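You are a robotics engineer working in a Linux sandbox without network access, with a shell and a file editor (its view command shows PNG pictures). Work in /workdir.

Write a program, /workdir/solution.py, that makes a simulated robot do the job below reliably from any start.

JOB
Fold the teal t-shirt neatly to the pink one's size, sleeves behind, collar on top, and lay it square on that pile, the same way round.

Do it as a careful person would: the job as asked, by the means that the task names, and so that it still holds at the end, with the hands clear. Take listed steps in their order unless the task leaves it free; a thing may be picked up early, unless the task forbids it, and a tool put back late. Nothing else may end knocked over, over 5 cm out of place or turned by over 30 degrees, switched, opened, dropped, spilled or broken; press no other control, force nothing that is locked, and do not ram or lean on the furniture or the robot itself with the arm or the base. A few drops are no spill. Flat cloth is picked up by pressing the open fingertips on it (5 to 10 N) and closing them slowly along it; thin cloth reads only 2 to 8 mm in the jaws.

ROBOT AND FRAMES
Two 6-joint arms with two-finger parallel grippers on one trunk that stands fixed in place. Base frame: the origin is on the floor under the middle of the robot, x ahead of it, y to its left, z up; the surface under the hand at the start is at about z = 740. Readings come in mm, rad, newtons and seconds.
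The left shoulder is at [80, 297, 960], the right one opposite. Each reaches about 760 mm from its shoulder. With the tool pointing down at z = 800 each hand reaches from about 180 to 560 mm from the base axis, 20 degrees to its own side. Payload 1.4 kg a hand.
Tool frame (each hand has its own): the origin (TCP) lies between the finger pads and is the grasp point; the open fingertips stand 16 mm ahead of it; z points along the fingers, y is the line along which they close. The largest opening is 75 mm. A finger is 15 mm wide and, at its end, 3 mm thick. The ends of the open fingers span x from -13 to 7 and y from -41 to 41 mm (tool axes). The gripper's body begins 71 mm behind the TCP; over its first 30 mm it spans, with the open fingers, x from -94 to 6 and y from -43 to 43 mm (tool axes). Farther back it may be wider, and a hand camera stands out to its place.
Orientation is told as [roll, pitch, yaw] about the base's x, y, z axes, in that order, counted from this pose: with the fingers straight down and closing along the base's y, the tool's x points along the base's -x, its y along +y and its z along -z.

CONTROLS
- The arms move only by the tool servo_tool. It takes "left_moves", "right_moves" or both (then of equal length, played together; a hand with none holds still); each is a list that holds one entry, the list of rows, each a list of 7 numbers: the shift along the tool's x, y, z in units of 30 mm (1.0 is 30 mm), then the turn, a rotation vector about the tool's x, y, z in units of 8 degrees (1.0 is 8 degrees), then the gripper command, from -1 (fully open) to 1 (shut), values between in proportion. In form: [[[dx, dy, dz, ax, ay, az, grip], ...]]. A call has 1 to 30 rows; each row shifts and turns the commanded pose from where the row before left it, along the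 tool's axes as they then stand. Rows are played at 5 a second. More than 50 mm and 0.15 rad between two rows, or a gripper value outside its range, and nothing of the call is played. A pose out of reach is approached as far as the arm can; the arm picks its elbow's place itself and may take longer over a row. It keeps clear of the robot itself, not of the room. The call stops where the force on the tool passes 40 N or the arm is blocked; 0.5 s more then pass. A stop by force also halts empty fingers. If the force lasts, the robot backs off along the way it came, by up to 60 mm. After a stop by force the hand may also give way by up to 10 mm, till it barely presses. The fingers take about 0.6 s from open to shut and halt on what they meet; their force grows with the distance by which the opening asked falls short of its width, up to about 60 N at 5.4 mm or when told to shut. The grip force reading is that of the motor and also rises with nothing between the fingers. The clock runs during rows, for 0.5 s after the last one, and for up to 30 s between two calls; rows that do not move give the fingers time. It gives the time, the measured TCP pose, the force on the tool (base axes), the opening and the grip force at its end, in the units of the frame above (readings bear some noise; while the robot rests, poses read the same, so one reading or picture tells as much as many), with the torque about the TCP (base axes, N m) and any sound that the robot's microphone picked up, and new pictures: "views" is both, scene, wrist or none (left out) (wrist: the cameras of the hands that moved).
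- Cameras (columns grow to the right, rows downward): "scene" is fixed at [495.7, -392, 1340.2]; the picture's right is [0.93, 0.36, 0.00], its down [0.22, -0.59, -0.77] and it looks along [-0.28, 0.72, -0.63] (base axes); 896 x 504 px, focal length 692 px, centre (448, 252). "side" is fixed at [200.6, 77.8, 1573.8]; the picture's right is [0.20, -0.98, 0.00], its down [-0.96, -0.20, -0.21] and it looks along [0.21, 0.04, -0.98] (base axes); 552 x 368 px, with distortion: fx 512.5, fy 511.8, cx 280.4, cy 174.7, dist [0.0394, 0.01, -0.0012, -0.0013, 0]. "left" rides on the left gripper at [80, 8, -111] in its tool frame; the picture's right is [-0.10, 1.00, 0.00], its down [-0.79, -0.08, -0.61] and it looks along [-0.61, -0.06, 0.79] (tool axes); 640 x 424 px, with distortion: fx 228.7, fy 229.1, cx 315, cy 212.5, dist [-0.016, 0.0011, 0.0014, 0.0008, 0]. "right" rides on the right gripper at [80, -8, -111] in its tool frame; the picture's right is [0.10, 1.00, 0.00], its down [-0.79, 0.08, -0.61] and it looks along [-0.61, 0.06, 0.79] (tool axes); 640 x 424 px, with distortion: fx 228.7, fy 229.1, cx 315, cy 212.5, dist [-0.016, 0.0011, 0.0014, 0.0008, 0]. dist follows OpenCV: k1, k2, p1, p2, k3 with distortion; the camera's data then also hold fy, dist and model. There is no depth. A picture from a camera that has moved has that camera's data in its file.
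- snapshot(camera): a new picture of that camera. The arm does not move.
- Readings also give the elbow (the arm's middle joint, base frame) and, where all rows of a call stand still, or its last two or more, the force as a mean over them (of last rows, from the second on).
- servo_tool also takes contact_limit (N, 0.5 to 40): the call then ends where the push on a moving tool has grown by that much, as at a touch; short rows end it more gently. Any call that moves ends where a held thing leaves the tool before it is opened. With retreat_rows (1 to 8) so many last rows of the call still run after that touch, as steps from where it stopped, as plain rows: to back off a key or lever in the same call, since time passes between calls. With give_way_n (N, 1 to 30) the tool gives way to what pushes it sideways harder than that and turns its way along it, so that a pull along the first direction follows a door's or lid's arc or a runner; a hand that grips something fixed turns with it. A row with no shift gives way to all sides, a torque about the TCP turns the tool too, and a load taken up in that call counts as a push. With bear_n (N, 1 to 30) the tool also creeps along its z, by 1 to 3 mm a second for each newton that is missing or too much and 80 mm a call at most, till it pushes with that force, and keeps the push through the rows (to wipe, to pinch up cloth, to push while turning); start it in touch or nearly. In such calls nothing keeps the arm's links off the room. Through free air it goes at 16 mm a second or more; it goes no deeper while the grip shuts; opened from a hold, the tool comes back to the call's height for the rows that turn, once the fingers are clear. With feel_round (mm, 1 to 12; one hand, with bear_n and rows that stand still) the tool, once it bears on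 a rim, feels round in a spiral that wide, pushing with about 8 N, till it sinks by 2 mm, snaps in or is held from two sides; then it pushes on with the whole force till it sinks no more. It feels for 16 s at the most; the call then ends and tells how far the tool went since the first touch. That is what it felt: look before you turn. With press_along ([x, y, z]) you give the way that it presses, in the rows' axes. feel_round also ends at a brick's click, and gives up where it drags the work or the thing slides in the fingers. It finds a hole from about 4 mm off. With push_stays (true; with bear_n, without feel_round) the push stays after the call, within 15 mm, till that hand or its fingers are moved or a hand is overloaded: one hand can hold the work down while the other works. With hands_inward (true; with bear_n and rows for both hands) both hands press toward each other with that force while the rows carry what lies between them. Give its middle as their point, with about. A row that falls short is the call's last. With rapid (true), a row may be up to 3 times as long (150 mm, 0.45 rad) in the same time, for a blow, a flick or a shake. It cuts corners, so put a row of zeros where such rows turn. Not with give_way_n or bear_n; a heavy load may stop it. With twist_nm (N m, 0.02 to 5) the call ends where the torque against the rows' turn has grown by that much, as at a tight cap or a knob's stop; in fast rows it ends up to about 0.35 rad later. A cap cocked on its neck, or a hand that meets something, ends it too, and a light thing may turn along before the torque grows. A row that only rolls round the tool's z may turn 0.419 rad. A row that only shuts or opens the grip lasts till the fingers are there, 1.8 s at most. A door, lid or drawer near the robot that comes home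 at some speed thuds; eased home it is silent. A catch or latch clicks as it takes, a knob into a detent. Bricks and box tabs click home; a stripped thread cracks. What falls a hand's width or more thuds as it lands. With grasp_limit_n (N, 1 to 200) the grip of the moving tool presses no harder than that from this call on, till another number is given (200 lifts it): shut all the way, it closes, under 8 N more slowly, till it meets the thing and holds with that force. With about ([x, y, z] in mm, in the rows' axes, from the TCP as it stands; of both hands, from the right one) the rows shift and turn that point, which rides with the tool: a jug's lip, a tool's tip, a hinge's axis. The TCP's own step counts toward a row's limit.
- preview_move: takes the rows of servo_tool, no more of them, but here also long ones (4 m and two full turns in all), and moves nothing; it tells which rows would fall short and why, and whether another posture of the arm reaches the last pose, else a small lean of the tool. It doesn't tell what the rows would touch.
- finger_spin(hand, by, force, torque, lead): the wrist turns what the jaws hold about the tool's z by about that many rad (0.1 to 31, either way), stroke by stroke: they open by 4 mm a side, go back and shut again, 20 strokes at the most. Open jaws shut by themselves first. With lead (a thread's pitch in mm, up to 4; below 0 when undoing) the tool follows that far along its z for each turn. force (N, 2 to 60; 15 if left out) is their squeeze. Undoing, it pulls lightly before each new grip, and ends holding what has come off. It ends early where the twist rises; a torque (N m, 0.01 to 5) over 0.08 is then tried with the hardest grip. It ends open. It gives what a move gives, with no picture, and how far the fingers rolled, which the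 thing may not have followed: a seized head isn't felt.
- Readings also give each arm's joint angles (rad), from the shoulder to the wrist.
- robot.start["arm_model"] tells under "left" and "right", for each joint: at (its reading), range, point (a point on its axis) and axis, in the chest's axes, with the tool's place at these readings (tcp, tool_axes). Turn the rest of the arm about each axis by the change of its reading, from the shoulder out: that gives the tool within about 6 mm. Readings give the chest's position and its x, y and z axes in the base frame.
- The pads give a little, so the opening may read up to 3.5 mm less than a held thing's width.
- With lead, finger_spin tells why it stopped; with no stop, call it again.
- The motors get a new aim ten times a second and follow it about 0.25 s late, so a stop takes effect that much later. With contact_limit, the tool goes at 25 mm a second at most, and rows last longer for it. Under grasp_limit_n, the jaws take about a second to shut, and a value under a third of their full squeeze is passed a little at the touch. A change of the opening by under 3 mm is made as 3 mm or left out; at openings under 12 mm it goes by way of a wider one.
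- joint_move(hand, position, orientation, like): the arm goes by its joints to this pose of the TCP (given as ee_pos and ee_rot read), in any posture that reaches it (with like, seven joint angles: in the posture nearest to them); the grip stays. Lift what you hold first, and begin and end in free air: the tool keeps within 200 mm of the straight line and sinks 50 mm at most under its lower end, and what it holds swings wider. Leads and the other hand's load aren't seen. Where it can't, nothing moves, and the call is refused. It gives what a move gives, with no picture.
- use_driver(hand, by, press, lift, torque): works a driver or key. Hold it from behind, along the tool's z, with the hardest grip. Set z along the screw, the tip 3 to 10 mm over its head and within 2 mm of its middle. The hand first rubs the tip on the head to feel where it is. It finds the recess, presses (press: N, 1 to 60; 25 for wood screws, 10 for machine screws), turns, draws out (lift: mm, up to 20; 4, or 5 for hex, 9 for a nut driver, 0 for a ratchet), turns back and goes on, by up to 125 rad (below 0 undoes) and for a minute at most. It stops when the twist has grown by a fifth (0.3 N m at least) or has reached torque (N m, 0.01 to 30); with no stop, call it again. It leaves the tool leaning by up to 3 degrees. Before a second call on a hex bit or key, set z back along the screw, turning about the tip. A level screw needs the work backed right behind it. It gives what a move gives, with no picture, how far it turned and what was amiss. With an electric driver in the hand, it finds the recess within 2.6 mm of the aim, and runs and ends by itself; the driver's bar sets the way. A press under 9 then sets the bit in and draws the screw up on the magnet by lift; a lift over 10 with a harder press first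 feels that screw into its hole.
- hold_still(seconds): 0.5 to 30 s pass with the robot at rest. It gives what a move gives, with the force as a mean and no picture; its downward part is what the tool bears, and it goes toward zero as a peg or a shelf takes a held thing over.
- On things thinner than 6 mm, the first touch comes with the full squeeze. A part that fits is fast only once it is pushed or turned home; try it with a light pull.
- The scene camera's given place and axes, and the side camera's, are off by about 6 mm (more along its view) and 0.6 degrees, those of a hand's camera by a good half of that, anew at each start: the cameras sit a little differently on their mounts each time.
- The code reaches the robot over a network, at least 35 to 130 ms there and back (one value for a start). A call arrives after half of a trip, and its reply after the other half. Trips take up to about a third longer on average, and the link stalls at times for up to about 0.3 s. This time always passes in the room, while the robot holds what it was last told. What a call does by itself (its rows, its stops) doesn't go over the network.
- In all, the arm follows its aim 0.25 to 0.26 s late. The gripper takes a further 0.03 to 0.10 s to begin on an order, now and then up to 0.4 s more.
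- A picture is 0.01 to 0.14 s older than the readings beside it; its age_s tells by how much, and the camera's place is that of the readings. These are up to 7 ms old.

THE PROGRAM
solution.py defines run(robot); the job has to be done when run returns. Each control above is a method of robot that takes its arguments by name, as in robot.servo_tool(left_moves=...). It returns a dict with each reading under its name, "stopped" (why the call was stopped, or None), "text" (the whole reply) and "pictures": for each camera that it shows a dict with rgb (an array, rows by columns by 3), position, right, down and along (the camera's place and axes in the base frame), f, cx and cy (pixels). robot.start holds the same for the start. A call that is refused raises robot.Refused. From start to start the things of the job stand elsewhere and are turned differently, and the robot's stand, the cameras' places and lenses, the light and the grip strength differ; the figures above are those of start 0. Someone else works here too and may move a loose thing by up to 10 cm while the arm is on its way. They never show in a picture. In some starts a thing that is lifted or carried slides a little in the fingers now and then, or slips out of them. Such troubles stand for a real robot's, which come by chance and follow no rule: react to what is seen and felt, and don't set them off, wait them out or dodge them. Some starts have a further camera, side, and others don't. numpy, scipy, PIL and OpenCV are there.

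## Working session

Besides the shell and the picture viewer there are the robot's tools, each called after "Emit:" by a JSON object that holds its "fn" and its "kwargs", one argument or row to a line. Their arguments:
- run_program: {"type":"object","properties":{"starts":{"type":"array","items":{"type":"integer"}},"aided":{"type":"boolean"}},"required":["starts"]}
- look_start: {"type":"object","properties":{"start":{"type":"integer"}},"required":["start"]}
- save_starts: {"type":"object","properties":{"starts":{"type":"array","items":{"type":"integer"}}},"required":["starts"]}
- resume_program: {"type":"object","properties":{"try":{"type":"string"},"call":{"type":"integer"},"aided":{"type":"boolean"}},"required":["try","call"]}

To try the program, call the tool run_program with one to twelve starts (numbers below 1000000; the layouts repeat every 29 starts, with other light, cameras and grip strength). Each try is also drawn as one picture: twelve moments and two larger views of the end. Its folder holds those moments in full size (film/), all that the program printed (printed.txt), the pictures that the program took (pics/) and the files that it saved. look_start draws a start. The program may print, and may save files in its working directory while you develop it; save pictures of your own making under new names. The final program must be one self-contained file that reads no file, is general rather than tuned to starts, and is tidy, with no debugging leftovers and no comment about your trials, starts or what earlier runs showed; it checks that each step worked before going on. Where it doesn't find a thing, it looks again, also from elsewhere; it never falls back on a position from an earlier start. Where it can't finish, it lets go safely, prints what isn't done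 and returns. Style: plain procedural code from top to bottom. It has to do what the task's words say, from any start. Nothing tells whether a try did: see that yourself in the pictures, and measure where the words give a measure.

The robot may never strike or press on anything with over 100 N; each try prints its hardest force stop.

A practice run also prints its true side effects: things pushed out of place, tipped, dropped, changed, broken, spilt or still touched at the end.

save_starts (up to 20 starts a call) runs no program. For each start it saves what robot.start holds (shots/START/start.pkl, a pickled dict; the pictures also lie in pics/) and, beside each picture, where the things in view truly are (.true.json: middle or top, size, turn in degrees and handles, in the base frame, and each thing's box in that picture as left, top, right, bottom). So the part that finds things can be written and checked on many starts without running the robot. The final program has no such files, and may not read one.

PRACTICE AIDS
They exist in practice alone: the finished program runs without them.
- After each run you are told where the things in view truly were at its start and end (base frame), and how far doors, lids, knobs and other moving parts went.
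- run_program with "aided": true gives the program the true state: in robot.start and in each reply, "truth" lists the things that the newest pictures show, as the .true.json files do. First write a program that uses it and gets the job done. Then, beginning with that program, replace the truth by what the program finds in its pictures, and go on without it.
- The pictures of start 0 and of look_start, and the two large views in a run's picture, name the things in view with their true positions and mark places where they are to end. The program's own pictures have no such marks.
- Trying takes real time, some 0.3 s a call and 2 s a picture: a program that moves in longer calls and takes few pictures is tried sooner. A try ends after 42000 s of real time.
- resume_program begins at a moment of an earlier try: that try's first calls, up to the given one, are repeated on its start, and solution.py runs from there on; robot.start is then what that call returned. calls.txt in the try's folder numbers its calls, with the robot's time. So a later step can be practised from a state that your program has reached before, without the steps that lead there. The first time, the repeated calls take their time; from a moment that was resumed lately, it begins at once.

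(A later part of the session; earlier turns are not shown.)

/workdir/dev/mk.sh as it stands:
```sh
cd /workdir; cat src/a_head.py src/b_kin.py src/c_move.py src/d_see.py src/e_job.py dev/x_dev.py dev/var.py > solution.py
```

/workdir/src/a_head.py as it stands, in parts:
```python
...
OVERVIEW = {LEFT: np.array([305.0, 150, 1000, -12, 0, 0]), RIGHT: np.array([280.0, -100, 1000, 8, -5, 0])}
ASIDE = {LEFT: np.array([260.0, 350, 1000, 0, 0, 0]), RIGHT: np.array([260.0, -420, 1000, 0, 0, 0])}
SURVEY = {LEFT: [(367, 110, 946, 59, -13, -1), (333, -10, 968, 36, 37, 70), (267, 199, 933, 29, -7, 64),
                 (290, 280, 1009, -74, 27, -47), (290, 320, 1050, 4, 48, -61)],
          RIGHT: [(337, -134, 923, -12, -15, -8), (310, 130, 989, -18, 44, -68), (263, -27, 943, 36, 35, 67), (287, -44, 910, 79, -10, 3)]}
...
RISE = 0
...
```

```bash
cd /workdir; cat > dev/var.py <<'E'
VAR = {8: dict(), 4: dict(), 27: dict(), 11: dict(RISE=-8), 13: dict(RISE=8), 17: dict(),
       12: dict(RISE=-8), 1: dict(), 2: dict(RISE=8), 22: dict(), 7: dict(RISE=8), 21: dict()}
E
bash dev/mk.sh; cd /tmp/dry/12; time python3 /workdir/dev/dry3.py 12 v; grep -E "match|search|= cal" log.txt | cut -c1-220
```

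```text
12 calibrate/find_shirt/overview rows 4 gap 113@3 margin {'l': 0.03, 'r': 0.06} body {'l': 99, 'r': 99} wall 335 lean {'l': 1, 'r': 4} 
12 calibrate                    rows 9 gap 135@0 margin {'r': 0.04} body {'r': 99} wall 313 lean {'r': 0} 
12 calibrate/learn_errors       rows 2 gap 419@0 margin {'l': 0.03} body {'l': 99} wall 313 lean {'l': 1} 
12 calibrate/learn_errors       rows 11 gap 398@7 margin {'l': 0.06} body {'l': 99} wall 311 lean {'l': 13} 
12 calibrate/learn_errors       rows 13 gap 224@12 margin {'l': 0.22} body {'l': 99} wall 356 lean {'l': 74} 
12 calibrate/learn_errors       rows 8 gap 244@0 margin {'l': 0.07} body {'l': 18} wall 426 lean {'l': 64} <<<
12 calibrate/learn_errors       rows 22 gap 466@14 margin {'l': 0.27} body {'l': 21} wall 423 lean {'l': 53} <<<
12 calibrate/learn_errors       rows 10 gap 391@9 margin {'l': 0.22} body {'l': 99} wall 469 lean {'l': 71} <<<
12 calibrate/learn_errors       rows 15 gap 379@2 margin {'l': 0.04} body {'l': 99} wall 403 lean {'l': 0} <<<
12 calibrate/learn_errors       rows 9 gap 344@8 margin {'r': 0.04} body {'r': 99} wall 403 lean {'r': 4} <<<
12 calibrate/learn_errors       rows 5 gap 358@0 margin {'r': 0.07} body {'r': 99} wall 403 lean {'r': 17} <<<
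12 calibrate/learn_errors       rows 13 gap 125@12 margin {'r': 0.22} body {'r': 99} wall 403 lean {'r': 74} <<<
12 calibrate/learn_errors       rows 21 gap 101@18 margin {'r': 0.18} body {'r': 68} wall 403 lean {'r': 71} <<<
12 calibrate/learn_errors       rows 12 gap 108@0 margin {'r': 0.13} body {'r': 72} wall 403 lean {'r': 10} <<<
12 calibrate/learn_errors       rows 18 gap 200@0 margin {'r': 0.03} body {'r': 94} wall 403 lean {'r': 0} <<<
12 spot_pile/overview           rows 9 gap 344@8 margin {'r': 0.03} body {'r': 99} wall 403 lean {'r': 4} <<<
12 find_pile/beside_pile        rows 2 gap 314@1 margin {'r': 0.05} body {'r': 99} wall 403 lean {'r': 5} <<<
12 find_pile/beside_pile        rows 3 gap 317@0 margin {'r': 0.06} body {'r': 99} wall 403 lean {'r': 6} <<<
12 take_middle                  rows 13 gap 104@12 margin {'l': 0.06, 'r': 0.06} body {'l': 99, 'r': 99} wall 395 lean {'l': 0, 'r': 0} <<<
12 take_middle/pinch            rows 4 gap 104@0 margin {'l': 0.47, 'r': 0.2} body {'l': 99, 'r': 99} wall 352 lean {'l': 0, 'r': 0} 
12 take_middle/pinch            rows 3 gap 105@2 margin {'l': 0.74, 'r': 0.46} body {'l': 99, 'r': 99} wall 352 lean {'l': 0, 'r': 0} 
12 take_middle/pinch/bear       rows 8 gap 105@1 margin {'l': 0.79, 'r': 0.51} body {'l': 99, 'r': 99} wall 353 lean {'l': 0, 'r': 0} 
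12 take_middle/pinch/bear       rows 11 gap 106@1 margin {'l': 0.84, 'r': 0.56} body {'l': 204, 'r': 208} wall 353 lean {'l': 0, 'r': 0} 
12 take_middle/pinch/set_fingers rows 2 gap 109@0 margin {'l': 0.84, 'r': 0.58} body {'l': 204, 'r': 208} wall 353 lean {'l': 0, 'r': 0} 
12 take_middle/pinch/shift      rows 4 gap 109@0 margin {'l': 0.7, 'r': 0.44} body {'l': 99, 'r': 99} wall 353 lean {'l': 0, 'r': 0} 
12 halve                        rows 13 gap 113@0 margin {'l': 0.05, 'r': 0.09} body {'l': 99, 'r': 99} wall 353 lean {'l': 25, 'r': 28} 
12 halve                        rows 18 gap 120@17 margin {'l': 0.12, 'r': 0.08} body {'l': 62, 'r': 63} wall 291 lean {'l': 5, 'r': 5} 
12 halve/let_go/set_fingers     rows 2 gap 120@0 margin {'l': 0.71, 'r': 0.74} body {'l': 62, 'r': 63} wall 274 lean {'l': 5, 'r': 5} 
12 halve/let_go/shift           rows 5 gap 116@4 margin {'l': 0.68, 'r': 0.71} body {'l': 48, 'r': 49} wall 290 lean {'l': 5, 'r': 5} 
12 take_side                    rows 10 gap 118@0 margin {'l': 0.04, 'r': 0.1} body {'l': 64, 'r': 66} wall 309 lean {'l': 1, 'r': 0} 
12 take_side/pinch              rows 7 gap 198@3 margin {'l': 0.09} body {'l': 43} wall 308 lean {'l': 8} 
12 take_side/pinch              rows 3 gap 217@0 margin {'l': 0.91} body {'l': 34} wall 246 lean {'l': 8} 
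12 take_side/pinch/bear         rows 8 gap 225@0 margin {'l': 0.88} body {'l': 30} wall 240 lean {'l': 8} 
12 take_side/pinch/bear         rows 11 gap 235@0 margin {'l': 0.84} body {'l': 23} wall 236 lean {'l': 8} 
12 take_side/pinch/set_fingers  rows 2 gap 239@0 margin {'l': 0.84} body {'l': 23} wall 236 lean {'l': 8} 
12 take_side/pinch/shift        rows 3 gap 217@2 margin {'l': 0.85} body {'l': 23} wall 259 lean {'l': 8} 
12 take_side                    rows 9 gap 229@0 margin {'l': 0.52} body {'l': 33} wall 321 lean {'l': 56} 
12 take_side                    rows 8 gap 183@7 margin {'r': 0.14} body {'r': 99} wall 321 lean {'r': 28} 
12 take_side                    rows 4 gap 98@3 margin {'r': 0.33} body {'r': 99} wall 321 lean {'r': 28} 
12 take_side/pinch              rows 4 gap 33@3 margin {'r': 0.07} body {'r': 99} wall 321 lean {'r': 28} 
12 take_side/pinch              rows 3 gap 31@1 margin {'r': 0.17} body {'r': 99} wall 321 lean {'r': 28} 
12 take_side/pinch/bear         rows 8 gap 31@0 margin {'r': 0.23} body {'r': 99} wall 321 lean {'r': 28} 
12 take_side/pinch/bear         rows 11 gap 35@0 margin {'r': 0.37} body {'r': 154} wall 321 lean {'r': 28} 
12 take_side/pinch/set_fingers  rows 2 gap 39@0 margin {'r': 0.56} body {'r': 154} wall 321 lean {'r': 28} 
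12 take_side/pinch/shift        rows 4 gap 36@1 margin {'r': 0.5} body {'r': 99} wall 321 lean {'r': 28} 
12 lay_on_pile                  rows 26 gap 43@0 margin {'l': 0.37, 'r': 0.39} body {'l': 35, 'r': 99} wall 381 lean {'l': 82, 'r': 54} 
12 lay_on_pile                  rows 15 gap 54@8 margin {'l': 0.43, 'r': 0.43} body {'l': 67, 'r': 99} wall 315 lean {'l': 90, 'r': 50} 
12 lay_on_pile                  rows 13 gap 60@11 margin {'l': 0.46, 'r': 0.7} body {'l': 6, 'r': 99} wall 145 lean {'l': 40, 'r': 16} 
12 lay_on_pile/let_go/set_fingers rows 2 gap 60@0 margin {'l': 0.92, 'r': 0.93} body {'l': 6, 'r': 99} wall 143 lean {'l': 40, 'r': 16} 
12 lay_on_pile/let_go/shift     rows 5 gap 60@4 margin {'l': 0.93, 'r': 0.68} body {'l': 6, 'r': 99} wall 193 lean {'l': 40, 'r': 16} 
12 check_result                 rows 10 gap 60@0 margin {'l': 0.03} body {'l': 20} wall 313 lean {'l': 1} 
12 check_result/beside_pile     rows 6 gap 103@5 margin {'r': 0.08} body {'r': 99} wall 313 lean {'r': 6} 
beyond the far, left, near and right edge: [ 2. -2.  0.  2.]
12 time 120
    search calibrate/find_shirt/search_sh [187.2  95.4   0. ] lean [ 0.  -0.1 -0.2] met 1.00
    search calibrate/find_shirt/search_sh [187.1  94.9  -0. ] lean [-0.  -0.1 -0.1] met 1.00
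    match calibrate frame [186.7  94.5  -0. ] moved [-0.4 -0.7 -0. ] lean [-0.   0.  -0.3] met 1.00 733
    match calibrate/learn_errors frame [187.2  95.2   0. ] moved [0.2 0.4 0.1] lean [ 0.  -0.1 -0.2] met 1.00 807
    match calibrate/learn_errors frame [187.2  95.2   0. ] moved [ 0.  0. -0.] lean [ 0. -0. -0.] met 1.00 807
    match calibrate/learn_errors frame [187.6  93.7  -0. ] moved [ 0.7 -1.1 -0. ] lean [-0.1 -0.1 -0.1] met 1.00 918
    match calibrate/learn_errors frame [187.6  93.7  -0. ] moved [ 0. -0.  0.] lean [-0. -0. -0.] met 1.00 918
    match calibrate/learn_errors frame [185.5  95.6  -0. ] moved [-1.4  0.8  0. ] lean [ 0.   0.  -0.8] met 1.00 545
    match calibrate/learn_errors frame [185.5  95.6  -0. ] moved [0. 0. 0.] lean [ 0. -0. -0.] met 1.00 545
    match calibrate/learn_errors frame [186.8  94.3   0.1] moved [-0.1 -0.5  0.1] lean [-0.1  0.2  0.4] met 1.00 750
    match calibrate/learn_errors frame [186.8  94.3   0.1] moved [-0. -0.  0.] lean [-0.  0.  0.] met 1.00 750
    match calibrate/learn_errors frame [186.4  94.2  -0. ] moved [-0.5 -0.7 -0. ] lean [-0.2 -0.1 -1.2] met 1.00 779
    match calibrate/learn_errors frame [186.4  94.2  -0. ] moved [ 0. -0. -0.] lean [-0. -0. -0.] met 1.00 779
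    match calibrate/learn_errors frame [187.5  96.9  -0.1] moved [ 0.5  2.1 -0.1] lean [0.1 0.  1.3] met 1.00 518
    match calibrate/learn_errors frame [187.5  96.9  -0.1] moved [ 0.  0. -0.] lean [0. 0. 0.] met 1.00 518
    match calibrate/learn_errors frame [187.1  94.8  -0. ] moved [ 0.1 -0.   0. ] lean [-0.  -0.1 -0.1] met 1.00 829
    match calibrate/learn_errors frame [187.1  94.8  -0. ] moved [ 0. -0.  0.] lean [ 0. -0. -0.] met 1.00 829
    match calibrate/learn_errors frame [186.5  94.7   0. ] moved [-0.4 -0.1  0. ] lean [ 0.1  0.  -0.2] met 0.97 896
    match calibrate/learn_errors frame [186.5  94.7   0. ] moved [-0.  0.  0.] lean [ 0.  0. -0.] met 0.97 896
    match calibrate/learn_errors frame [186.6  94.6   0. ] moved [-0.3 -0.2  0.1] lean [-0.1 -0.1 -0.8] met 1.00 445
    match calibrate/learn_errors frame [186.6  94.6   0. ] moved [-0.  0.  0.] lean [ 0. -0. -0.] met 1.00 445
    match calibrate/learn_errors frame [186.9  95.5  -0.1] moved [ 0.   0.6 -0.1] lean [ 0.1 -0.1 -0.5] met 1.00 814
    match calibrate/learn_errors frame [186.9  95.5  -0.1] moved [ 0.  0. -0.] lean [ 0. -0. -0.] met 1.00 814
    match calibrate/learn_errors frame [187.3  94.2  -0. ] moved [ 0.4 -0.6  0. ] lean [ 0.   0.  -0.2] met 1.00 1108
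    match calibrate/learn_errors frame [187.3  94.2  -0. ] moved [ 0. -0.  0.] lean [-0. -0. -0.] met 1.00 1108
  = calibrate [186.9  94.9  -0. ] {'left': array([ 0. , -0. , -0.1,  0.1, -0. ,  0.1, -0.5, -0.7, -0.5, -0.3,  0.3, -0. ]), 'right': array([-0.1, -0. ,  0.1, -0.1,  0. , -0. , -0.1,  0.3, -0.3,  0.3,  0. , -0.1])} 
    match take_middle frame [187.   94.7  -0. ] moved [ 0.1 -0.1  0. ] lean [-0.   0.   0.1] met 1.00 1195
    match take_middle frame [187.3  94.7  -0.1] moved [ 0.4 -0.2 -0. ] lean [0.  0.  0.4] met 1.00 1303
    match take_side frame [290.2   2.9  -0. ] moved [ 0.2 -0.1 -0. ] lean [ 0.  -0.   0.1] met 0.59 526
    match take_side frame [511.  23.   0.] moved [-2.2 -2.8  2.1] lean [-0. -0.  0.] met 1.00 540
real	0m8.924s
user	0m9.062s
sys	0m0.560s
```

```bash
cd /workdir; python3 - <<'E'
s=open('src/a_head.py').read()
s=s.replace("(267, 199, 933, 29, -7, 64)","(280, 170, 940, 29, -7, 64)").replace("(290, 280, 1009, -74, 27, -47), (290, 320, 1050, 4, 48, -61)","(290, 250, 1009, -74, 27, -47), (290, 245, 1050, 4, 48, -61)").replace("[260.0, 350, 1000","[260.0, 335, 1000")
open('src/a_head.py','w').write(s)
E
bash dev/mk.sh; cd /tmp/dry/12; python3 /workdir/dev/dry3.py 12 v | grep calib; for s in 21 2; do cd /tmp/dry/$s; python3 /workdir/dev/dry3.py $s;  grep -E "match cal" log.txt | awk '{print $(NF-1),$NF}' | tr '\n' ';'; done
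```

```text
12 calibrate/find_shirt/overview rows 4 gap 113@3 margin {'l': 0.03, 'r': 0.06} body {'l': 99, 'r': 99} wall 335 lean {'l': 1, 'r': 4} 
12 calibrate                    rows 9 gap 135@0 margin {'r': 0.04} body {'r': 99} wall 313 lean {'r': 0} 
12 calibrate/learn_errors       rows 2 gap 419@0 margin {'l': 0.03} body {'l': 99} wall 313 lean {'l': 1} 
12 calibrate/learn_errors       rows 11 gap 398@7 margin {'l': 0.06} body {'l': 99} wall 311 lean {'l': 13} 
12 calibrate/learn_errors       rows 13 gap 224@12 margin {'l': 0.22} body {'l': 99} wall 356 lean {'l': 74} 
12 calibrate/learn_errors       rows 8 gap 242@0 margin {'l': 0.11} body {'l': 40} wall 388 lean {'l': 64} <<<
12 calibrate/learn_errors       rows 22 gap 436@17 margin {'l': 0.29} body {'l': 42} wall 444 lean {'l': 53} <<<
12 calibrate/learn_errors       rows 9 gap 312@8 margin {'l': 0.15} body {'l': 99} wall 481 lean {'l': 70} <<<
12 calibrate/learn_errors       rows 15 gap 305@1 margin {'l': 0.04} body {'l': 99} wall 387 lean {'l': 0} <<<
12 calibrate/learn_errors       rows 9 gap 329@8 margin {'r': 0.04} body {'r': 99} wall 387 lean {'r': 4} <<<
12 calibrate/learn_errors       rows 5 gap 343@0 margin {'r': 0.07} body {'r': 99} wall 387 lean {'r': 17} <<<
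12 calibrate/learn_errors       rows 13 gap 125@12 margin {'r': 0.22} body {'r': 99} wall 387 lean {'r': 74} <<<
12 calibrate/learn_errors       rows 21 gap 100@18 margin {'r': 0.18} body {'r': 68} wall 387 lean {'r': 71} <<<
12 calibrate/learn_errors       rows 12 gap 107@0 margin {'r': 0.13} body {'r': 72} wall 387 lean {'r': 10} <<<
12 calibrate/learn_errors       rows 18 gap 185@0 margin {'r': 0.03} body {'r': 94} wall 387 lean {'r': 0} <<<
21 calibrate/learn_errors       rows 8 gap 241@0 margin {'l': 0.11} body {'l': 40} wall 387 lean {'l': 64} <<<
21 calibrate/learn_errors       rows 22 gap 436@17 margin {'l': 0.29} body {'l': 42} wall 444 lean {'l': 53} <<<
21 calibrate/learn_errors       rows 9 gap 311@8 margin {'l': 0.15} body {'l': 99} wall 480 lean {'l': 70} <<<
21 calibrate/learn_errors       rows 15 gap 305@1 margin {'l': 0.04} body {'l': 99} wall 387 lean {'l': 0} <<<
21 calibrate/learn_errors       rows 9 gap 328@8 margin {'r': 0.04} body {'r': 99} wall 387 lean {'r': 4} <<<
21 calibrate/learn_errors       rows 5 gap 342@0 margin {'r': 0.07} body {'r': 99} wall 387 lean {'r': 17} <<<
21 calibrate/learn_errors       rows 13 gap 125@12 margin {'r': 0.22} body {'r': 99} wall 387 lean {'r': 74} <<<
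21 calibrate/learn_errors       rows 21 gap 101@18 margin {'r': 0.18} body {'r': 67} wall 387 lean {'r': 71} <<<
21 calibrate/learn_errors       rows 12 gap 108@0 margin {'r': 0.14} body {'r': 72} wall 387 lean {'r': 10} <<<
21 calibrate/learn_errors       rows 18 gap 185@0 margin {'r': 0.04} body {'r': 94} wall 387 lean {'r': 0} <<<
21 spot_pile/overview           rows 9 gap 329@8 margin {'r': 0.04} body {'r': 99} wall 387 lean {'r': 4} <<<
21 find_pile/beside_pile        rows 3 gap 341@0 margin {'r': 0.04} body {'r': 99} wall 387 lean {'r': 5} <<<
beyond the far, left, near and right edge: [ 2. -3.  0.  2.]
21 time 119
1.00 814;1.00 808;1.00 808;1.00 918;1.00 918;1.00 548;1.00 548;1.00 662;1.00 662;1.00 741;1.00 741;1.00 631;1.00 631;1.00 830;1.00 830;0.97 895;0.97 895;1.00 444;1.00 444;0.99 816;0.99 816;1.00 1106;1.00 1106;2 calibrate/learn_errors       rows 22 gap 437@17 margin {'l': 0.29} body {'l': 87} wall 443 lean {'l': 52} <<<
2 calibrate/learn_errors       rows 9 gap 311@8 margin {'l': 0.13} body {'l': 99} wall 481 lean {'l': 70} <<<
beyond the far, left, near and right edge: [ 3. -1.  0.  2.]
2 time 119
1.00 912;0.99 866;0.99 866;1.00 970;1.00 970;1.00 761;1.00 761;1.00 819;1.00 819;1.00 546;1.00 546;1.00 562;1.00 562;1.00 740;1.00 740;1.00 1040;1.00 1040;1.00 439;1.00 439;1.00 909;1.00 909;1.00 1004;1.00 1004;
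```

```bash
cd /workdir; python3 - <<'E'
s=open('src/a_head.py').read()
s=s.replace("(290, 250, 1009, -74, 27, -47), (290, 245, 1050, 4, 48, -61)","(400, 300, 1040, -27, 56, -62), (458, 300, 936, -91, -5, 1)")
open('src/a_head.py','w').write(s)
E
bash dev/mk.sh; cd /tmp/dry/12; python3 /workdir/dev/dry3.py 12 v | grep calib;  grep -E "match cal" log.txt | awk '{print $(NF-1),$NF}' | tr '\n' ';'
```

```text
12 calibrate/find_shirt/overview rows 4 gap 113@3 margin {'l': 0.03, 'r': 0.06} body {'l': 99, 'r': 99} wall 335 lean {'l': 1, 'r': 4} 
12 calibrate                    rows 9 gap 135@0 margin {'r': 0.04} body {'r': 99} wall 313 lean {'r': 0} 
12 calibrate/learn_errors       rows 2 gap 419@0 margin {'l': 0.03} body {'l': 99} wall 313 lean {'l': 1} 
12 calibrate/learn_errors       rows 11 gap 398@7 margin {'l': 0.06} body {'l': 99} wall 311 lean {'l': 13} 
12 calibrate/learn_errors       rows 13 gap 224@12 margin {'l': 0.22} body {'l': 99} wall 356 lean {'l': 74} 
12 calibrate/learn_errors       rows 8 gap 242@0 margin {'l': 0.11} body {'l': 40} wall 388 lean {'l': 64} <<<
12 calibrate/learn_errors       rows 22 gap 453@15 margin {'l': 0.36} body {'l': 99} wall 390 lean {'l': 75} <<<
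12 calibrate/learn_errors       rows 13 gap 486@0 margin {'l': 0.14} body {'l': 99} wall 416 lean {'l': 5} <<<
12 calibrate/learn_errors       rows 16 gap 419@9 margin {'l': 0.03} body {'l': 99} wall 387 lean {'l': 0} <<<
12 calibrate/learn_errors       rows 9 gap 329@8 margin {'r': 0.04} body {'r': 99} wall 387 lean {'r': 4} <<<
12 calibrate/learn_errors       rows 5 gap 343@0 margin {'r': 0.07} body {'r': 99} wall 387 lean {'r': 17} <<<
12 calibrate/learn_errors       rows 13 gap 125@12 margin {'r': 0.22} body {'r': 99} wall 387 lean {'r': 74} <<<
12 calibrate/learn_errors       rows 21 gap 100@18 margin {'r': 0.18} body {'r': 68} wall 387 lean {'r': 71} <<<
12 calibrate/learn_errors       rows 12 gap 107@0 margin {'r': 0.13} body {'r': 72} wall 387 lean {'r': 10} <<<
12 calibrate/learn_errors       rows 18 gap 185@0 margin {'r': 0.03} body {'r': 94} wall 387 lean {'r': 0} <<<
1.00 733;1.00 807;1.00 807;1.00 918;1.00 918;1.00 545;1.00 545;1.00 664;1.00 664;1.00 567;1.00 567;1.00 900;1.00 900;1.00 829;1.00 829;0.97 896;0.97 896;1.00 445;1.00 445;1.00 814;1.00 814;1.00 1108;1.00 1108;
```

```bash
cd /workdir; sed -i 's/(400, 300, 1040, -27, 56, -62), (458, 300, 936/(400, 285, 1040, -27, 56, -62), (458, 285, 936/' src/a_head.py; bash dev/mk.sh; cd /tmp/dry/12; python3 /workdir/dev/dry3.py 12 v | grep calib | cut -c 30-140 | sed -n 6,9p; cp -r /workdir/src /workdir/dev/src_016
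```

```text
   rows 8 gap 242@0 margin {'l': 0.11} body {'l': 40} wall 388 lean {'l': 64} <<<
   rows 22 gap 443@15 margin {'l': 0.37} body {'l': 99} wall 394 lean {'l': 75} <<<
   rows 13 gap 477@0 margin {'l': 0.13} body {'l': 99} wall 401 lean {'l': 5} <<<
   rows 16 gap 418@9 margin {'l': 0.03} body {'l': 99} wall 387 lean {'l': 0} <<<
```

Emit:
{"fn": "run_program", "kwargs": {
  "starts": [8,4,27,11,13,17,12,1,2,22,7,21],
  "aided": true
}}

```text
start 8: the program ran to its end; ended at 154 s after 91 calls; force stops 0; side effects: none; picture: runs/016_start8/film.png
truly, at the start (base frame, mm): teal t-shirt middle [506.0, 202.0, 742.0], its own corners (two of the hem, then the upper outer ends) [[248.0, 386.0, 742.0], [245.0, 22.0, 743.0], [630.0, -74.0, 743.0], [635.0, 475.0, 743.0]], the middle of its top edge [730.0, 200.0, 742.0], 100% lying open; folded pink t-shirt middle [404.0, -269.0, 771.0], turned -92.0 degrees; folded grey t-shirt middle [401.0, -268.0, 750.0], turned -94.0 degrees
truly, at the end (base frame, mm): teal t-shirt middle [393.0, -268.0, 795.0], its own corners (two of the hem, then the upper outer ends) [[519.0, -207.0, 783.0], [474.0, -300.0, 783.0], [397.0, -239.0, 782.0], [437.0, -306.0, 797.0]], the middle of its top edge [513.0, -263.0, 785.0], 28% lying open; white card box right side middle [262.0, -573.0, 741.0], turned to 0.0 degrees (shut 90.0, open 0.0); white card box right front ear middle [262.0, -482.0, 741.0], turned to 0.0 degrees (shut 90.0, open 0.0); white card box right back ear middle [262.0, -663.0, 741.0], turned to 0.0 degrees (shut 90.0, open 0.0); white card box middle [363.0, -573.0, 741.0], turned 180.0 degrees; white card box front wall middle [363.0, -483.0, 741.0], turned to -0.0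 degrees (shut 90.0, open 0.0); white card box wall top middle [363.0, -460.0, 741.0], turned to 0.0 degrees (shut 90.0, open 0.0); white card box inner wall middle [363.0, -438.0, 741.0], turned to 0.0 degrees (shut 90.0, open 0.0); white card box back wall middle [363.0, -664.0, 741.0], turned to -0.0 degrees (shut 90.0, open 0.0); white card box right lid wing middle [272.0, -752.0, 741.0], turned to 0.0 degrees (shut 90.0, open 0.0); white card box left side middle [463.0, -573.0, 741.0], turned to 0.0 degrees (shut 90.0, open 0.0); white card box lid middle [363.0, -750.0, 741.0], turned to 0.0 degrees (shut 90.0, open 0.0); white card box left front ear middle [463.0, -482.0, 741.0], turned to 0.0 degrees (shut 90.0, open 0.0); white card box left back ear middle [463.0, -663.0, 741.0], turned to 0.0 degrees (shut 90.0, open 0.0); blue tin middle [533.0, -560.0, 748.0], turned -90.0 degrees; white card box left lid wing middle [454.0, -752.0, 741.0], turned to 0.0 degrees (shut 90.0, open 0.0)
truly, parts that move: white card box inner wall turns from 90 (shut) to 0 (open) degrees: 0 at the start, 0 to 0 on the way, 0 at the end; white card box right front ear turns from 90 (shut) to 0 (open) degrees: 0 at the start, 0 to 0 on the way, 0 at the end; white card box wall top turns from 90 (shut) to 0 (open) degrees: 0 at the start, 0 to 0 on the way, 0 at the end; white card box front wall turns from 90 (shut) to 0 (open) degrees: -0 at the start, -0 to -0 on the way, -0 at the end; white card box right side turns from 90 (shut) to 0 (open) degrees: 0 at the start, 0 to 0 on the way, 0 at the end; white card box left front ear turns from 90 (shut) to 0 (open) degrees: 0 at the start, 0 to 0 on the way, 0 at the end; white card box right back ear turns from 90 (shut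) to 0 (open) degrees: 0 at the start, 0 to 0 on the way, 0 at the end; white card box left side turns from 90 (shut) to 0 (open) degrees: 0 at the start, 0 to 0 on the way, 0 at the end
beyond the far, left, near and right edge: [ 8.  9.  2. 22.]

start 4: the program ran to its end; ended at 142 s after 89 calls; force stops 0; side effects: none; picture: runs/016_start4/film.png
truly, at the start (base frame, mm): teal t-shirt middle [441.0, 136.0, 742.0], its own corners (two of the hem, then the upper outer ends) [[180.0, 316.0, 742.0], [183.0, -49.0, 743.0], [571.0, -137.0, 742.0], [565.0, 412.0, 742.0]], the middle of its top edge [665.0, 138.0, 742.0], 100% lying open; folded pink t-shirt middle [391.0, -301.0, 771.0], turned -97.0 degrees; folded grey t-shirt middle [389.0, -304.0, 750.0], turned -100.0 degrees
truly, at the end (base frame, mm): teal t-shirt middle [372.0, -297.0, 797.0], its own corners (two of the hem, then the upper outer ends) [[517.0, -235.0, 783.0], [456.0, -326.0, 783.0], [362.0, -260.0, 782.0], [422.0, -302.0, 793.0]], the middle of its top edge [486.0, -329.0, 797.0], 28% lying open; white card box right front ear middle [212.0, -532.0, 741.0], turned to 0.0 degrees (shut 90.0, open 0.0); white card box right side middle [212.0, -623.0, 741.0], turned to 0.0 degrees (shut 90.0, open 0.0); white card box front wall middle [313.0, -533.0, 741.0], turned to -0.0 degrees (shut 90.0, open 0.0); white card box wall top middle [313.0, -510.0, 741.0], turned to 0.0 degrees (shut 90.0, open 0.0); white card box inner wall middle [313.0, -488.0, 741.0], turned to 0.0 degrees (shut 90.0, open 0.0); white card box middle [313.0, -623.0, 741.0], turned 180.0 degrees; white card box right back ear middle [212.0, -713.0, 741.0], turned to 0.0 degrees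 (shut 90.0, open 0.0); white card box left front ear middle [413.0, -532.0, 741.0], turned to 0.0 degrees (shut 90.0, open 0.0); white card box back wall middle [313.0, -714.0, 741.0], turned to -0.0 degrees (shut 90.0, open 0.0); white card box left side middle [413.0, -623.0, 741.0], turned to 0.0 degrees (shut 90.0, open 0.0); brown heat tape middle [483.0, -520.0, 748.0], turned -90.0 degrees; white card box left back ear middle [413.0, -713.0, 741.0], turned to 0.0 degrees (shut 90.0, open 0.0); blue tin middle [483.0, -610.0, 748.0], turned -90.0 degrees; white card box right lid wing middle [222.0, -802.0, 741.0], turned to 0.0 degrees (shut 90.0, open 0.0); white card box lid middle [313.0, -800.0, 741.0], turned to 0.0 degrees (shut 90.0, open 0.0)
truly, parts that move: white card box inner wall turns from 90 (shut) to 0 (open) degrees: 0 at the start, 0 to 0 on the way, 0 at the end; white card box wall top turns from 90 (shut) to 0 (open) degrees: 0 at the start, 0 to 0 on the way, 0 at the end; white card box front wall turns from 90 (shut) to 0 (open) degrees: -0 at the start, -0 to -0 on the way, -0 at the end; white card box left front ear turns from 90 (shut) to 0 (open) degrees: 0 at the start, 0 to 0 on the way, 0 at the end; white card box left side turns from 90 (shut) to 0 (open) degrees: 0 at the start, 0 to 0 on the way, 0 at the end; white card box back wall turns from 90 (shut) to 0 (open) degrees: -0 at the start, -0 to -0 on the way, -0 at the end; white card box left back ear turns from 90 (shut) to 0 (open) degrees: 0 at the start, 0 to 0 on the way, 0 at the end; white card box right front ear turns from 90 (shut) to 0 (open) degrees: 0 at the start, 0 to 0 on the way, 0 at the end
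beyond the far, left, near and right edge: [ 1.  7.  5. 14.]

start 27: the program ran to its end; ended at 155 s after 91 calls; force stops 0; side effects: none; picture: runs/016_start27/film.png
truly, at the start (base frame, mm): teal t-shirt middle [545.0, 167.0, 742.0], its own corners (two of the hem, then the upper outer ends) [[285.0, 349.0, 742.0], [285.0, -15.0, 743.0], [672.0, -108.0, 742.0], [672.0, 441.0, 743.0]], the middle of its top edge [769.0, 167.0, 742.0], 100% lying open; folded pink t-shirt middle [463.0, -305.0, 771.0], turned -89.0 degrees; folded grey t-shirt middle [460.0, -301.0, 750.0], turned -92.0 degrees
truly, at the end (base frame, mm): teal t-shirt middle [454.0, -304.0, 796.0], its own corners (two of the hem, then the upper outer ends) [[574.0, -229.0, 784.0], [541.0, -334.0, 783.0], [464.0, -281.0, 782.0], [487.0, -323.0, 785.0]], the middle of its top edge [572.0, -292.0, 788.0], 27% lying open; white card box right side middle [312.0, -573.0, 741.0], turned to 0.0 degrees (shut 90.0, open 0.0); white card box right front ear middle [312.0, -482.0, 741.0], turned to 0.0 degrees (shut 90.0, open 0.0); white card box right back ear middle [312.0, -663.0, 741.0], turned to 0.0 degrees (shut 90.0, open 0.0); white card box middle [413.0, -573.0, 741.0], turned 180.0 degrees; white card box front wall middle [413.0, -483.0, 741.0], turned to -0.0 degrees (shut 90.0, open 0.0); white card box wall top middle [413.0, -460.0, 741.0], turned to 0.0 degrees (shut 90.0, open 0.0); white card box inner wall middle [413.0, -438.0, 741.0], turned to 0.0 degrees (shut 90.0, open 0.0); white card box back wall middle [413.0, -664.0, 741.0], turned to -0.0 degrees (shut 90.0, open 0.0); white card box right lid wing middle [322.0, -752.0, 741.0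], turned to 0.0 degrees (shut 90.0, open 0.0); white card box lid middle [413.0, -750.0, 741.0], turned to 0.0 degrees (shut 90.0, open 0.0); white card box left side middle [513.0, -574.0, 741.0], turned to 0.0 degrees (shut 90.0, open 0.0); white card box left front ear middle [513.0, -482.0, 741.0], turned to 0.0 degrees (shut 90.0, open 0.0); white card box left back ear middle [513.0, -663.0, 741.0], turned to 0.0 degrees (shut 90.0, open 0.0); folded pink t-shirt middle [463.0, -305.0, 771.0], turned -89.0 degrees; folded grey t-shirt middle [460.0, -301.0, 750.0], turned -92.0 degrees
truly, parts that move: white card box inner wall turns from 90 (shut) to 0 (open) degrees: 0 at the start, 0 to 0 on the way, 0 at the end; white card box right front ear turns from 90 (shut) to 0 (open) degrees: 0 at the start, 0 to 0 on the way, 0 at the end; white card box wall top turns from 90 (shut) to 0 (open) degrees: 0 at the start, 0 to 0 on the way, 0 at the end; white card box right side turns from 90 (shut) to 0 (open) degrees: 0 at the start, 0 to 0 on the way, 0 at the end; white card box front wall turns from 90 (shut) to 0 (open) degrees: -0 at the start, -0 to -0 on the way, -0 at the end; white card box right back ear turns from 90 (shut) to 0 (open) degrees: 0 at the start, 0 to 0 on the way, 0 at the end; white card box left front ear turns from 90 (shut) to 0 (open) degrees: 0 at the start, 0 to 0 on the way, 0 at the end; white card box back wall turns from 90 (shut) to 0 (open) degrees: -0 at the start, -0 to -0 on the way, -0 at the end
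beyond the far, left, near and right edge: [11.  9. -6. 30.]

start 11: the program ran to its end; ended at 145 s after 89 calls; force stops 0; side effects: none; picture: runs/016_start11/film.png
truly, at the start (base frame, mm): teal t-shirt middle [462.0, 153.0, 742.0], its own corners (two of the hem, then the upper outer ends) [[204.0, 337.0, 742.0], [201.0, -27.0, 743.0], [586.0, -123.0, 743.0], [591.0, 426.0, 743.0]], the middle of its top edge [686.0, 151.0, 742.0], 100% lying open; folded pink t-shirt middle [379.0, -293.0, 771.0], turned -88.0 degrees; folded grey t-shirt middle [377.0, -288.0, 750.0], turned -90.0 degrees
truly, at the end (base frame, mm): teal t-shirt middle [371.0, -285.0, 795.0], its own corners (two of the hem, then the upper outer ends) [[485.0, -211.0, 783.0], [463.0, -295.0, 783.0], [367.0, -260.0, 783.0], [423.0, -260.0, 782.0]], the middle of its top edge [489.0, -275.0, 786.0], 29% lying open; white card box right front ear middle [262.0, -532.0, 741.0], turned to 0.0 degrees (shut 90.0, open 0.0); white card box right side middle [262.0, -623.0, 741.0], turned to 0.0 degrees (shut 90.0, open 0.0); white card box front wall middle [363.0, -533.0, 741.0], turned to -0.0 degrees (shut 90.0, open 0.0); white card box wall top middle [363.0, -510.0, 741.0], turned to 0.0 degrees (shut 90.0, open 0.0); white card box inner wall middle [363.0, -488.0, 741.0], turned to 0.0 degrees (shut 90.0, open 0.0); white card box middle [363.0, -623.0, 741.0], turned 180.0 degrees; white card box right back ear middle [262.0, -713.0, 741.0], turned to 0.0 degrees (shut 90.0, open 0.0); white card box back wall middle [363.0, -714.0, 741.0], turned to -0.0 degrees (shut 90.0, open 0.0); white card box left front ear middle [463.0, -532.0, 741.0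], turned to 0.0 degrees (shut 90.0, open 0.0); white card box left side middle [463.0, -623.0, 741.0], turned to 0.0 degrees (shut 90.0, open 0.0); folded pink t-shirt middle [379.0, -293.0, 771.0], turned -88.0 degrees; white card box right lid wing middle [272.0, -802.0, 741.0], turned to 0.0 degrees (shut 90.0, open 0.0); folded grey t-shirt middle [377.0, -288.0, 750.0], turned -90.0 degrees; white card box left back ear middle [463.0, -713.0, 741.0], turned to 0.0 degrees (shut 90.0, open 0.0); white card box lid middle [363.0, -800.0, 741.0], turned to 0.0 degrees (shut 90.0, open 0.0)
truly, parts that move: white card box right front ear turns from 90 (shut) to 0 (open) degrees: 0 at the start, 0 to 0 on the way, 0 at the end; white card box inner wall turns from 90 (shut) to 0 (open) degrees: 0 at the start, 0 to 0 on the way, 0 at the end; white card box wall top turns from 90 (shut) to 0 (open) degrees: 0 at the start, 0 to 0 on the way, 0 at the end; white card box front wall turns from 90 (shut) to 0 (open) degrees: -0 at the start, -0 to -0 on the way, -0 at the end; white card box right side turns from 90 (shut) to 0 (open) degrees: 0 at the start, 0 to 0 on the way, 0 at the end; white card box left front ear turns from 90 (shut) to 0 (open) degrees: 0 at the start, 0 to 0 on the way, 0 at the end; white card box left side turns from 90 (shut) to 0 (open) degrees: 0 at the start, 0 to 0 on the way, 0 at the end; white card box back wall turns from 90 (shut) to 0 (open) degrees: -0 at the start, -0 to -0 on the way, -0 at the end
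beyond the far, left, near and right edge: [ 5. 24. -6. 23.]

start 13: the program ran to its end; ended at 146 s after 89 calls; force stops 0; side effects: none; picture: runs/016_start13/film.png
truly, at the start (base frame, mm): teal t-shirt middle [473.0, 185.0, 742.0], its own corners (two of the hem, then the upper outer ends) [[210.0, 363.0, 742.0], [217.0, -2.0, 743.0], [605.0, -87.0, 743.0], [595.0, 462.0, 743.0]], the middle of its top edge [697.0, 189.0, 742.0], 100% lying open; folded pink t-shirt middle [500.0, -288.0, 771.0], turned -84.0 degrees; folded grey t-shirt middle [500.0, -281.0, 750.0], turned -86.0 degrees
truly, at the end (base frame, mm): teal t-shirt middle [492.0, -287.0, 798.0], its own corners (two of the hem, then the upper outer ends) [[609.0, -202.0, 784.0], [577.0, -293.0, 783.0], [503.0, -260.0, 782.0], [538.0, -291.0, 792.0]], the middle of its top edge [609.0, -270.0, 789.0], 26% lying open; white card box right side middle [262.0, -573.0, 741.0], turned to 0.0 degrees (shut 90.0, open 0.0); white card box right front ear middle [263.0, -482.0, 741.0], turned to 0.0 degrees (shut 90.0, open 0.0); white card box right back ear middle [263.0, -663.0, 741.0], turned to 0.0 degrees (shut 90.0, open 0.0); white card box middle [363.0, -573.0, 741.0], turned -180.0 degrees; white card box front wall middle [363.0, -483.0, 741.0], turned to -0.0 degrees (shut 90.0, open 0.0); white card box wall top middle [363.0, -460.0, 741.0], turned to 0.0 degrees (shut 90.0, open 0.0); white card box inner wall middle [363.0, -438.0, 741.0], turned to 0.0 degrees (shut 90.0, open 0.0); white card box back wall middle [363.0, -664.0, 741.0], turned to -0.0 degrees (shut 90.0, open 0.0); white card box right lid wing middle [272.0, -752.0, 741.0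], turned to 0.0 degrees (shut 90.0, open 0.0); white card box left side middle [464.0, -573.0, 741.0], turned to 0.0 degrees (shut 90.0, open 0.0); white card box left front ear middle [463.0, -482.0, 741.0], turned to 0.0 degrees (shut 90.0, open 0.0); white card box lid middle [363.0, -750.0, 741.0], turned to 0.0 degrees (shut 90.0, open 0.0); white card box left back ear middle [463.0, -663.0, 741.0], turned to 0.0 degrees (shut 90.0, open 0.0); blue tin middle [533.0, -560.0, 748.0], turned -90.0 degrees; brown heat tape middle [533.0, -470.0, 748.0], turned -90.0 degrees
truly, parts that move: white card box inner wall turns from 90 (shut) to 0 (open) degrees: 0 at the start, 0 to 0 on the way, 0 at the end; white card box right front ear turns from 90 (shut) to 0 (open) degrees: 0 at the start, 0 to 0 on the way, 0 at the end; white card box wall top turns from 90 (shut) to 0 (open) degrees: 0 at the start, 0 to 0 on the way, 0 at the end; white card box front wall turns from 90 (shut) to 0 (open) degrees: -0 at the start, -0 to -0 on the way, -0 at the end; white card box right side turns from 90 (shut) to 0 (open) degrees: 0 at the start, 0 to 0 on the way, 0 at the end; white card box left front ear turns from 90 (shut) to 0 (open) degrees: 0 at the start, 0 to 0 on the way, 0 at the end; white card box right back ear turns from 90 (shut) to 0 (open) degrees: 0 at the start, 0 to 0 on the way, 0 at the end; white card box left side turns from 90 (shut) to 0 (open) degrees: 0 at the start, 0 to 0 on the way, 0 at the end
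beyond the far, left, near and right edge: [-12.   8.   6.  38.]

start 17: the program crashed; ended at 70 s after 43 calls; force stops 0; side effects: teal tee is still touched; picture: runs/016_start17/film.png
truly, at the start (base frame, mm): teal t-shirt middle [473.0, 132.0, 742.0], its own corners (two of the hem, then the upper outer ends) [[218.0, 320.0, 742.0], [209.0, -45.0, 743.0], [594.0, -146.0, 743.0], [606.0, 403.0, 743.0]], the middle of its top edge [697.0, 126.0, 742.0], 100% lying open; folded pink t-shirt middle [433.0, -314.0, 771.0], turned -101.0 degrees; folded grey t-shirt middle [431.0, -316.0, 750.0], turned -104.0 degrees
truly, at the end (base frame, mm): teal t-shirt middle [474.0, 132.0, 743.0], its own corners (two of the hem, then the upper outer ends) [[245.0, 321.0, 742.0], [233.0, -41.0, 742.0], [567.0, -143.0, 742.0], [589.0, 402.0, 741.0]], the middle of its top edge [681.0, 125.0, 742.0], 96% lying open; folded grey t-shirt middle [431.0, -316.0, 750.0], turned -104.0 degrees; folded pink t-shirt middle [433.0, -314.0, 771.0], turned -101.0 degrees
truly, parts that move: white card box inner wall turns from 90 (shut) to 0 (open) degrees: 0 at the start, 0 to 0 on the way, 0 at the end; white card box wall top turns from 90 (shut) to 0 (open) degrees: 0 at the start, 0 to 0 on the way, 0 at the end; white card box front wall turns from 90 (shut) to 0 (open) degrees: -0 at the start, -0 to -0 on the way, -0 at the end; white card box left front ear turns from 90 (shut) to 0 (open) degrees: 0 at the start, 0 to 0 on the way, 0 at the end; white card box left side turns from 90 (shut) to 0 (open) degrees: 0 at the start, 0 to 0 on the way, 0 at the end; white card box back wall turns from 90 (shut) to 0 (open) degrees: -0 at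 the start, -0 to -0 on the way, -0 at the end; white card box left back ear turns from 90 (shut) to 0 (open) degrees: 0 at the start, 0 to 0 on the way, 0 at the end
Traceback (most recent call last):
  File "solution.py", line 756, in run
    _run(robot)
    ~~~~^^^^^^^
  File "solution.py", line 697, in run
    take_middle(rig, shirt)
    ~~~~~~~~~~~^^^^^^^^^^^^
  File "solution.py", line 606, in take_middle
    if min(met for _, _, met in fits.values()) > 0.5 and pinch(rig, {h: grip(h, fits[h][0]) for h in HANDS}):
                                                         ~~~~~^^^^^^^^^^^^^^^^^^^^^^^^^^^^^^^^^^^^^^^^^^^^^^
  File "solution.py", line 753, in pinch
    log('  grips', {h: np.array(g) for h, g in grips.items()}); return _pinch(rig, grips)
                                                                       ~~~~~~^^^^^^^^^^^^
  File "solution.py", line 585, in pinch
    bear(rig, hands, [*range(PINCH - 4, 7, -4), 0, 0, 0], 0.9)
    ~~~~^^^^^^^^^^^^^^^^^^^^^^^^^^^^^^^^^^^^^^^^^^^^^^^^^^^^^^
  File "solution.py", line 267, in bear
    play(rig, rows, bear_n=6, press_along=np.mean([downs[h] for h in group], axis=0).tolist())
    ~~~~^^^^^^^^^^^^^^^^^^^^^^^^^^^^^^^^^^^^^^^^^^^^^^^^^^^^^^^^^^^^^^^^^^^^^^^^^^^^^^^^^^^^^^
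  File "solution.py", line 722, in play
    _play(rig, rows, **kw, **({'views': 'both'} if extra else {})); r = rig['now']; N[0] += 1
    ~~~~~^^^^^^^^^^^^^^^^^^^^^^^^^^^^^^^^^^^^^^^^^^^^^^^^^^^^^^^^^
  File "solution.py", line 215, in play
    rig['now'] = rig['robot'].servo_tool(**{hand + '_moves': [rows[hand]] for hand in rows}, **options)
                 ~~~~~~~~~~~~~~~~~~~~~~~^^^^^^^^^^^^^^^^^^^^^^^^^^^^^^^^^^^^^^^^^^^^^^^^^^^^^^^^^^^^^^^
Refused: the controller broke the call off; the robot may have moved

start 12: the program ran to its end; ended at 154 s after 93 calls; force stops 0; side effects: none; picture: runs/016_start12/film.png
truly, at the start (base frame, mm): teal t-shirt middle [447.0, 95.0, 742.0], its own corners (two of the hem, then the upper outer ends) [[187.0, 277.0, 742.0], [187.0, -87.0, 743.0], [574.0, -179.0, 743.0], [574.0, 369.0, 743.0]], the middle of its top edge [671.0, 95.0, 742.0], 100% lying open; folded pink t-shirt middle [310.0, -289.0, 771.0], turned -90.0 degrees; folded grey t-shirt middle [308.0, -287.0, 750.0], turned -93.0 degrees
truly, at the end (base frame, mm): teal t-shirt middle [305.0, -291.0, 797.0], its own corners (two of the hem, then the upper outer ends) [[419.0, -208.0, 783.0], [419.0, -313.0, 783.0], [313.0, -249.0, 782.0], [326.0, -317.0, 792.0]], the middle of its top edge [411.0, -287.0, 792.0], 26% lying open; white card box right front ear middle [213.0, -532.0, 741.0], turned to 0.0 degrees (shut 90.0, open 0.0); white card box front wall middle [313.0, -533.0, 741.0], turned to -0.0 degrees (shut 90.0, open 0.0); white card box wall top middle [313.0, -510.0, 741.0], turned to 0.0 degrees (shut 90.0, open 0.0); white card box right side middle [212.0, -623.0, 741.0], turned to 0.0 degrees (shut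 90.0, open 0.0); white card box inner wall middle [313.0, -488.0, 741.0], turned to 0.0 degrees (shut 90.0, open 0.0); white card box middle [313.0, -623.0, 741.0], turned -180.0 degrees; white card box right back ear middle [213.0, -713.0, 741.0], turned to 0.0 degrees (shut 90.0, open 0.0); white card box left front ear middle [413.0, -532.0, 741.0], turned to 0.0 degrees (shut 90.0, open 0.0); white card box back wall middle [313.0, -714.0, 741.0], turned to -0.0 degrees (shut 90.0, open 0.0); white card box left side middle [414.0, -623.0, 741.0], turned to 0.0 degrees (shut 90.0, open 0.0); folded pink t-shirt middle [310.0, -289.0, 771.0], turned -90.0 degrees; brown heat tape middle [483.0, -520.0, 748.0], turned -90.0 degrees; folded grey t-shirt middle [308.0, -287.0, 750.0], turned -93.0 degrees; blue tin middle [483.0, -610.0, 748.0], turned -90.0 degrees; white card box left back ear middle [413.0, -713.0, 741.0], turned to 0.0 degrees (shut 90.0, open 0.0)
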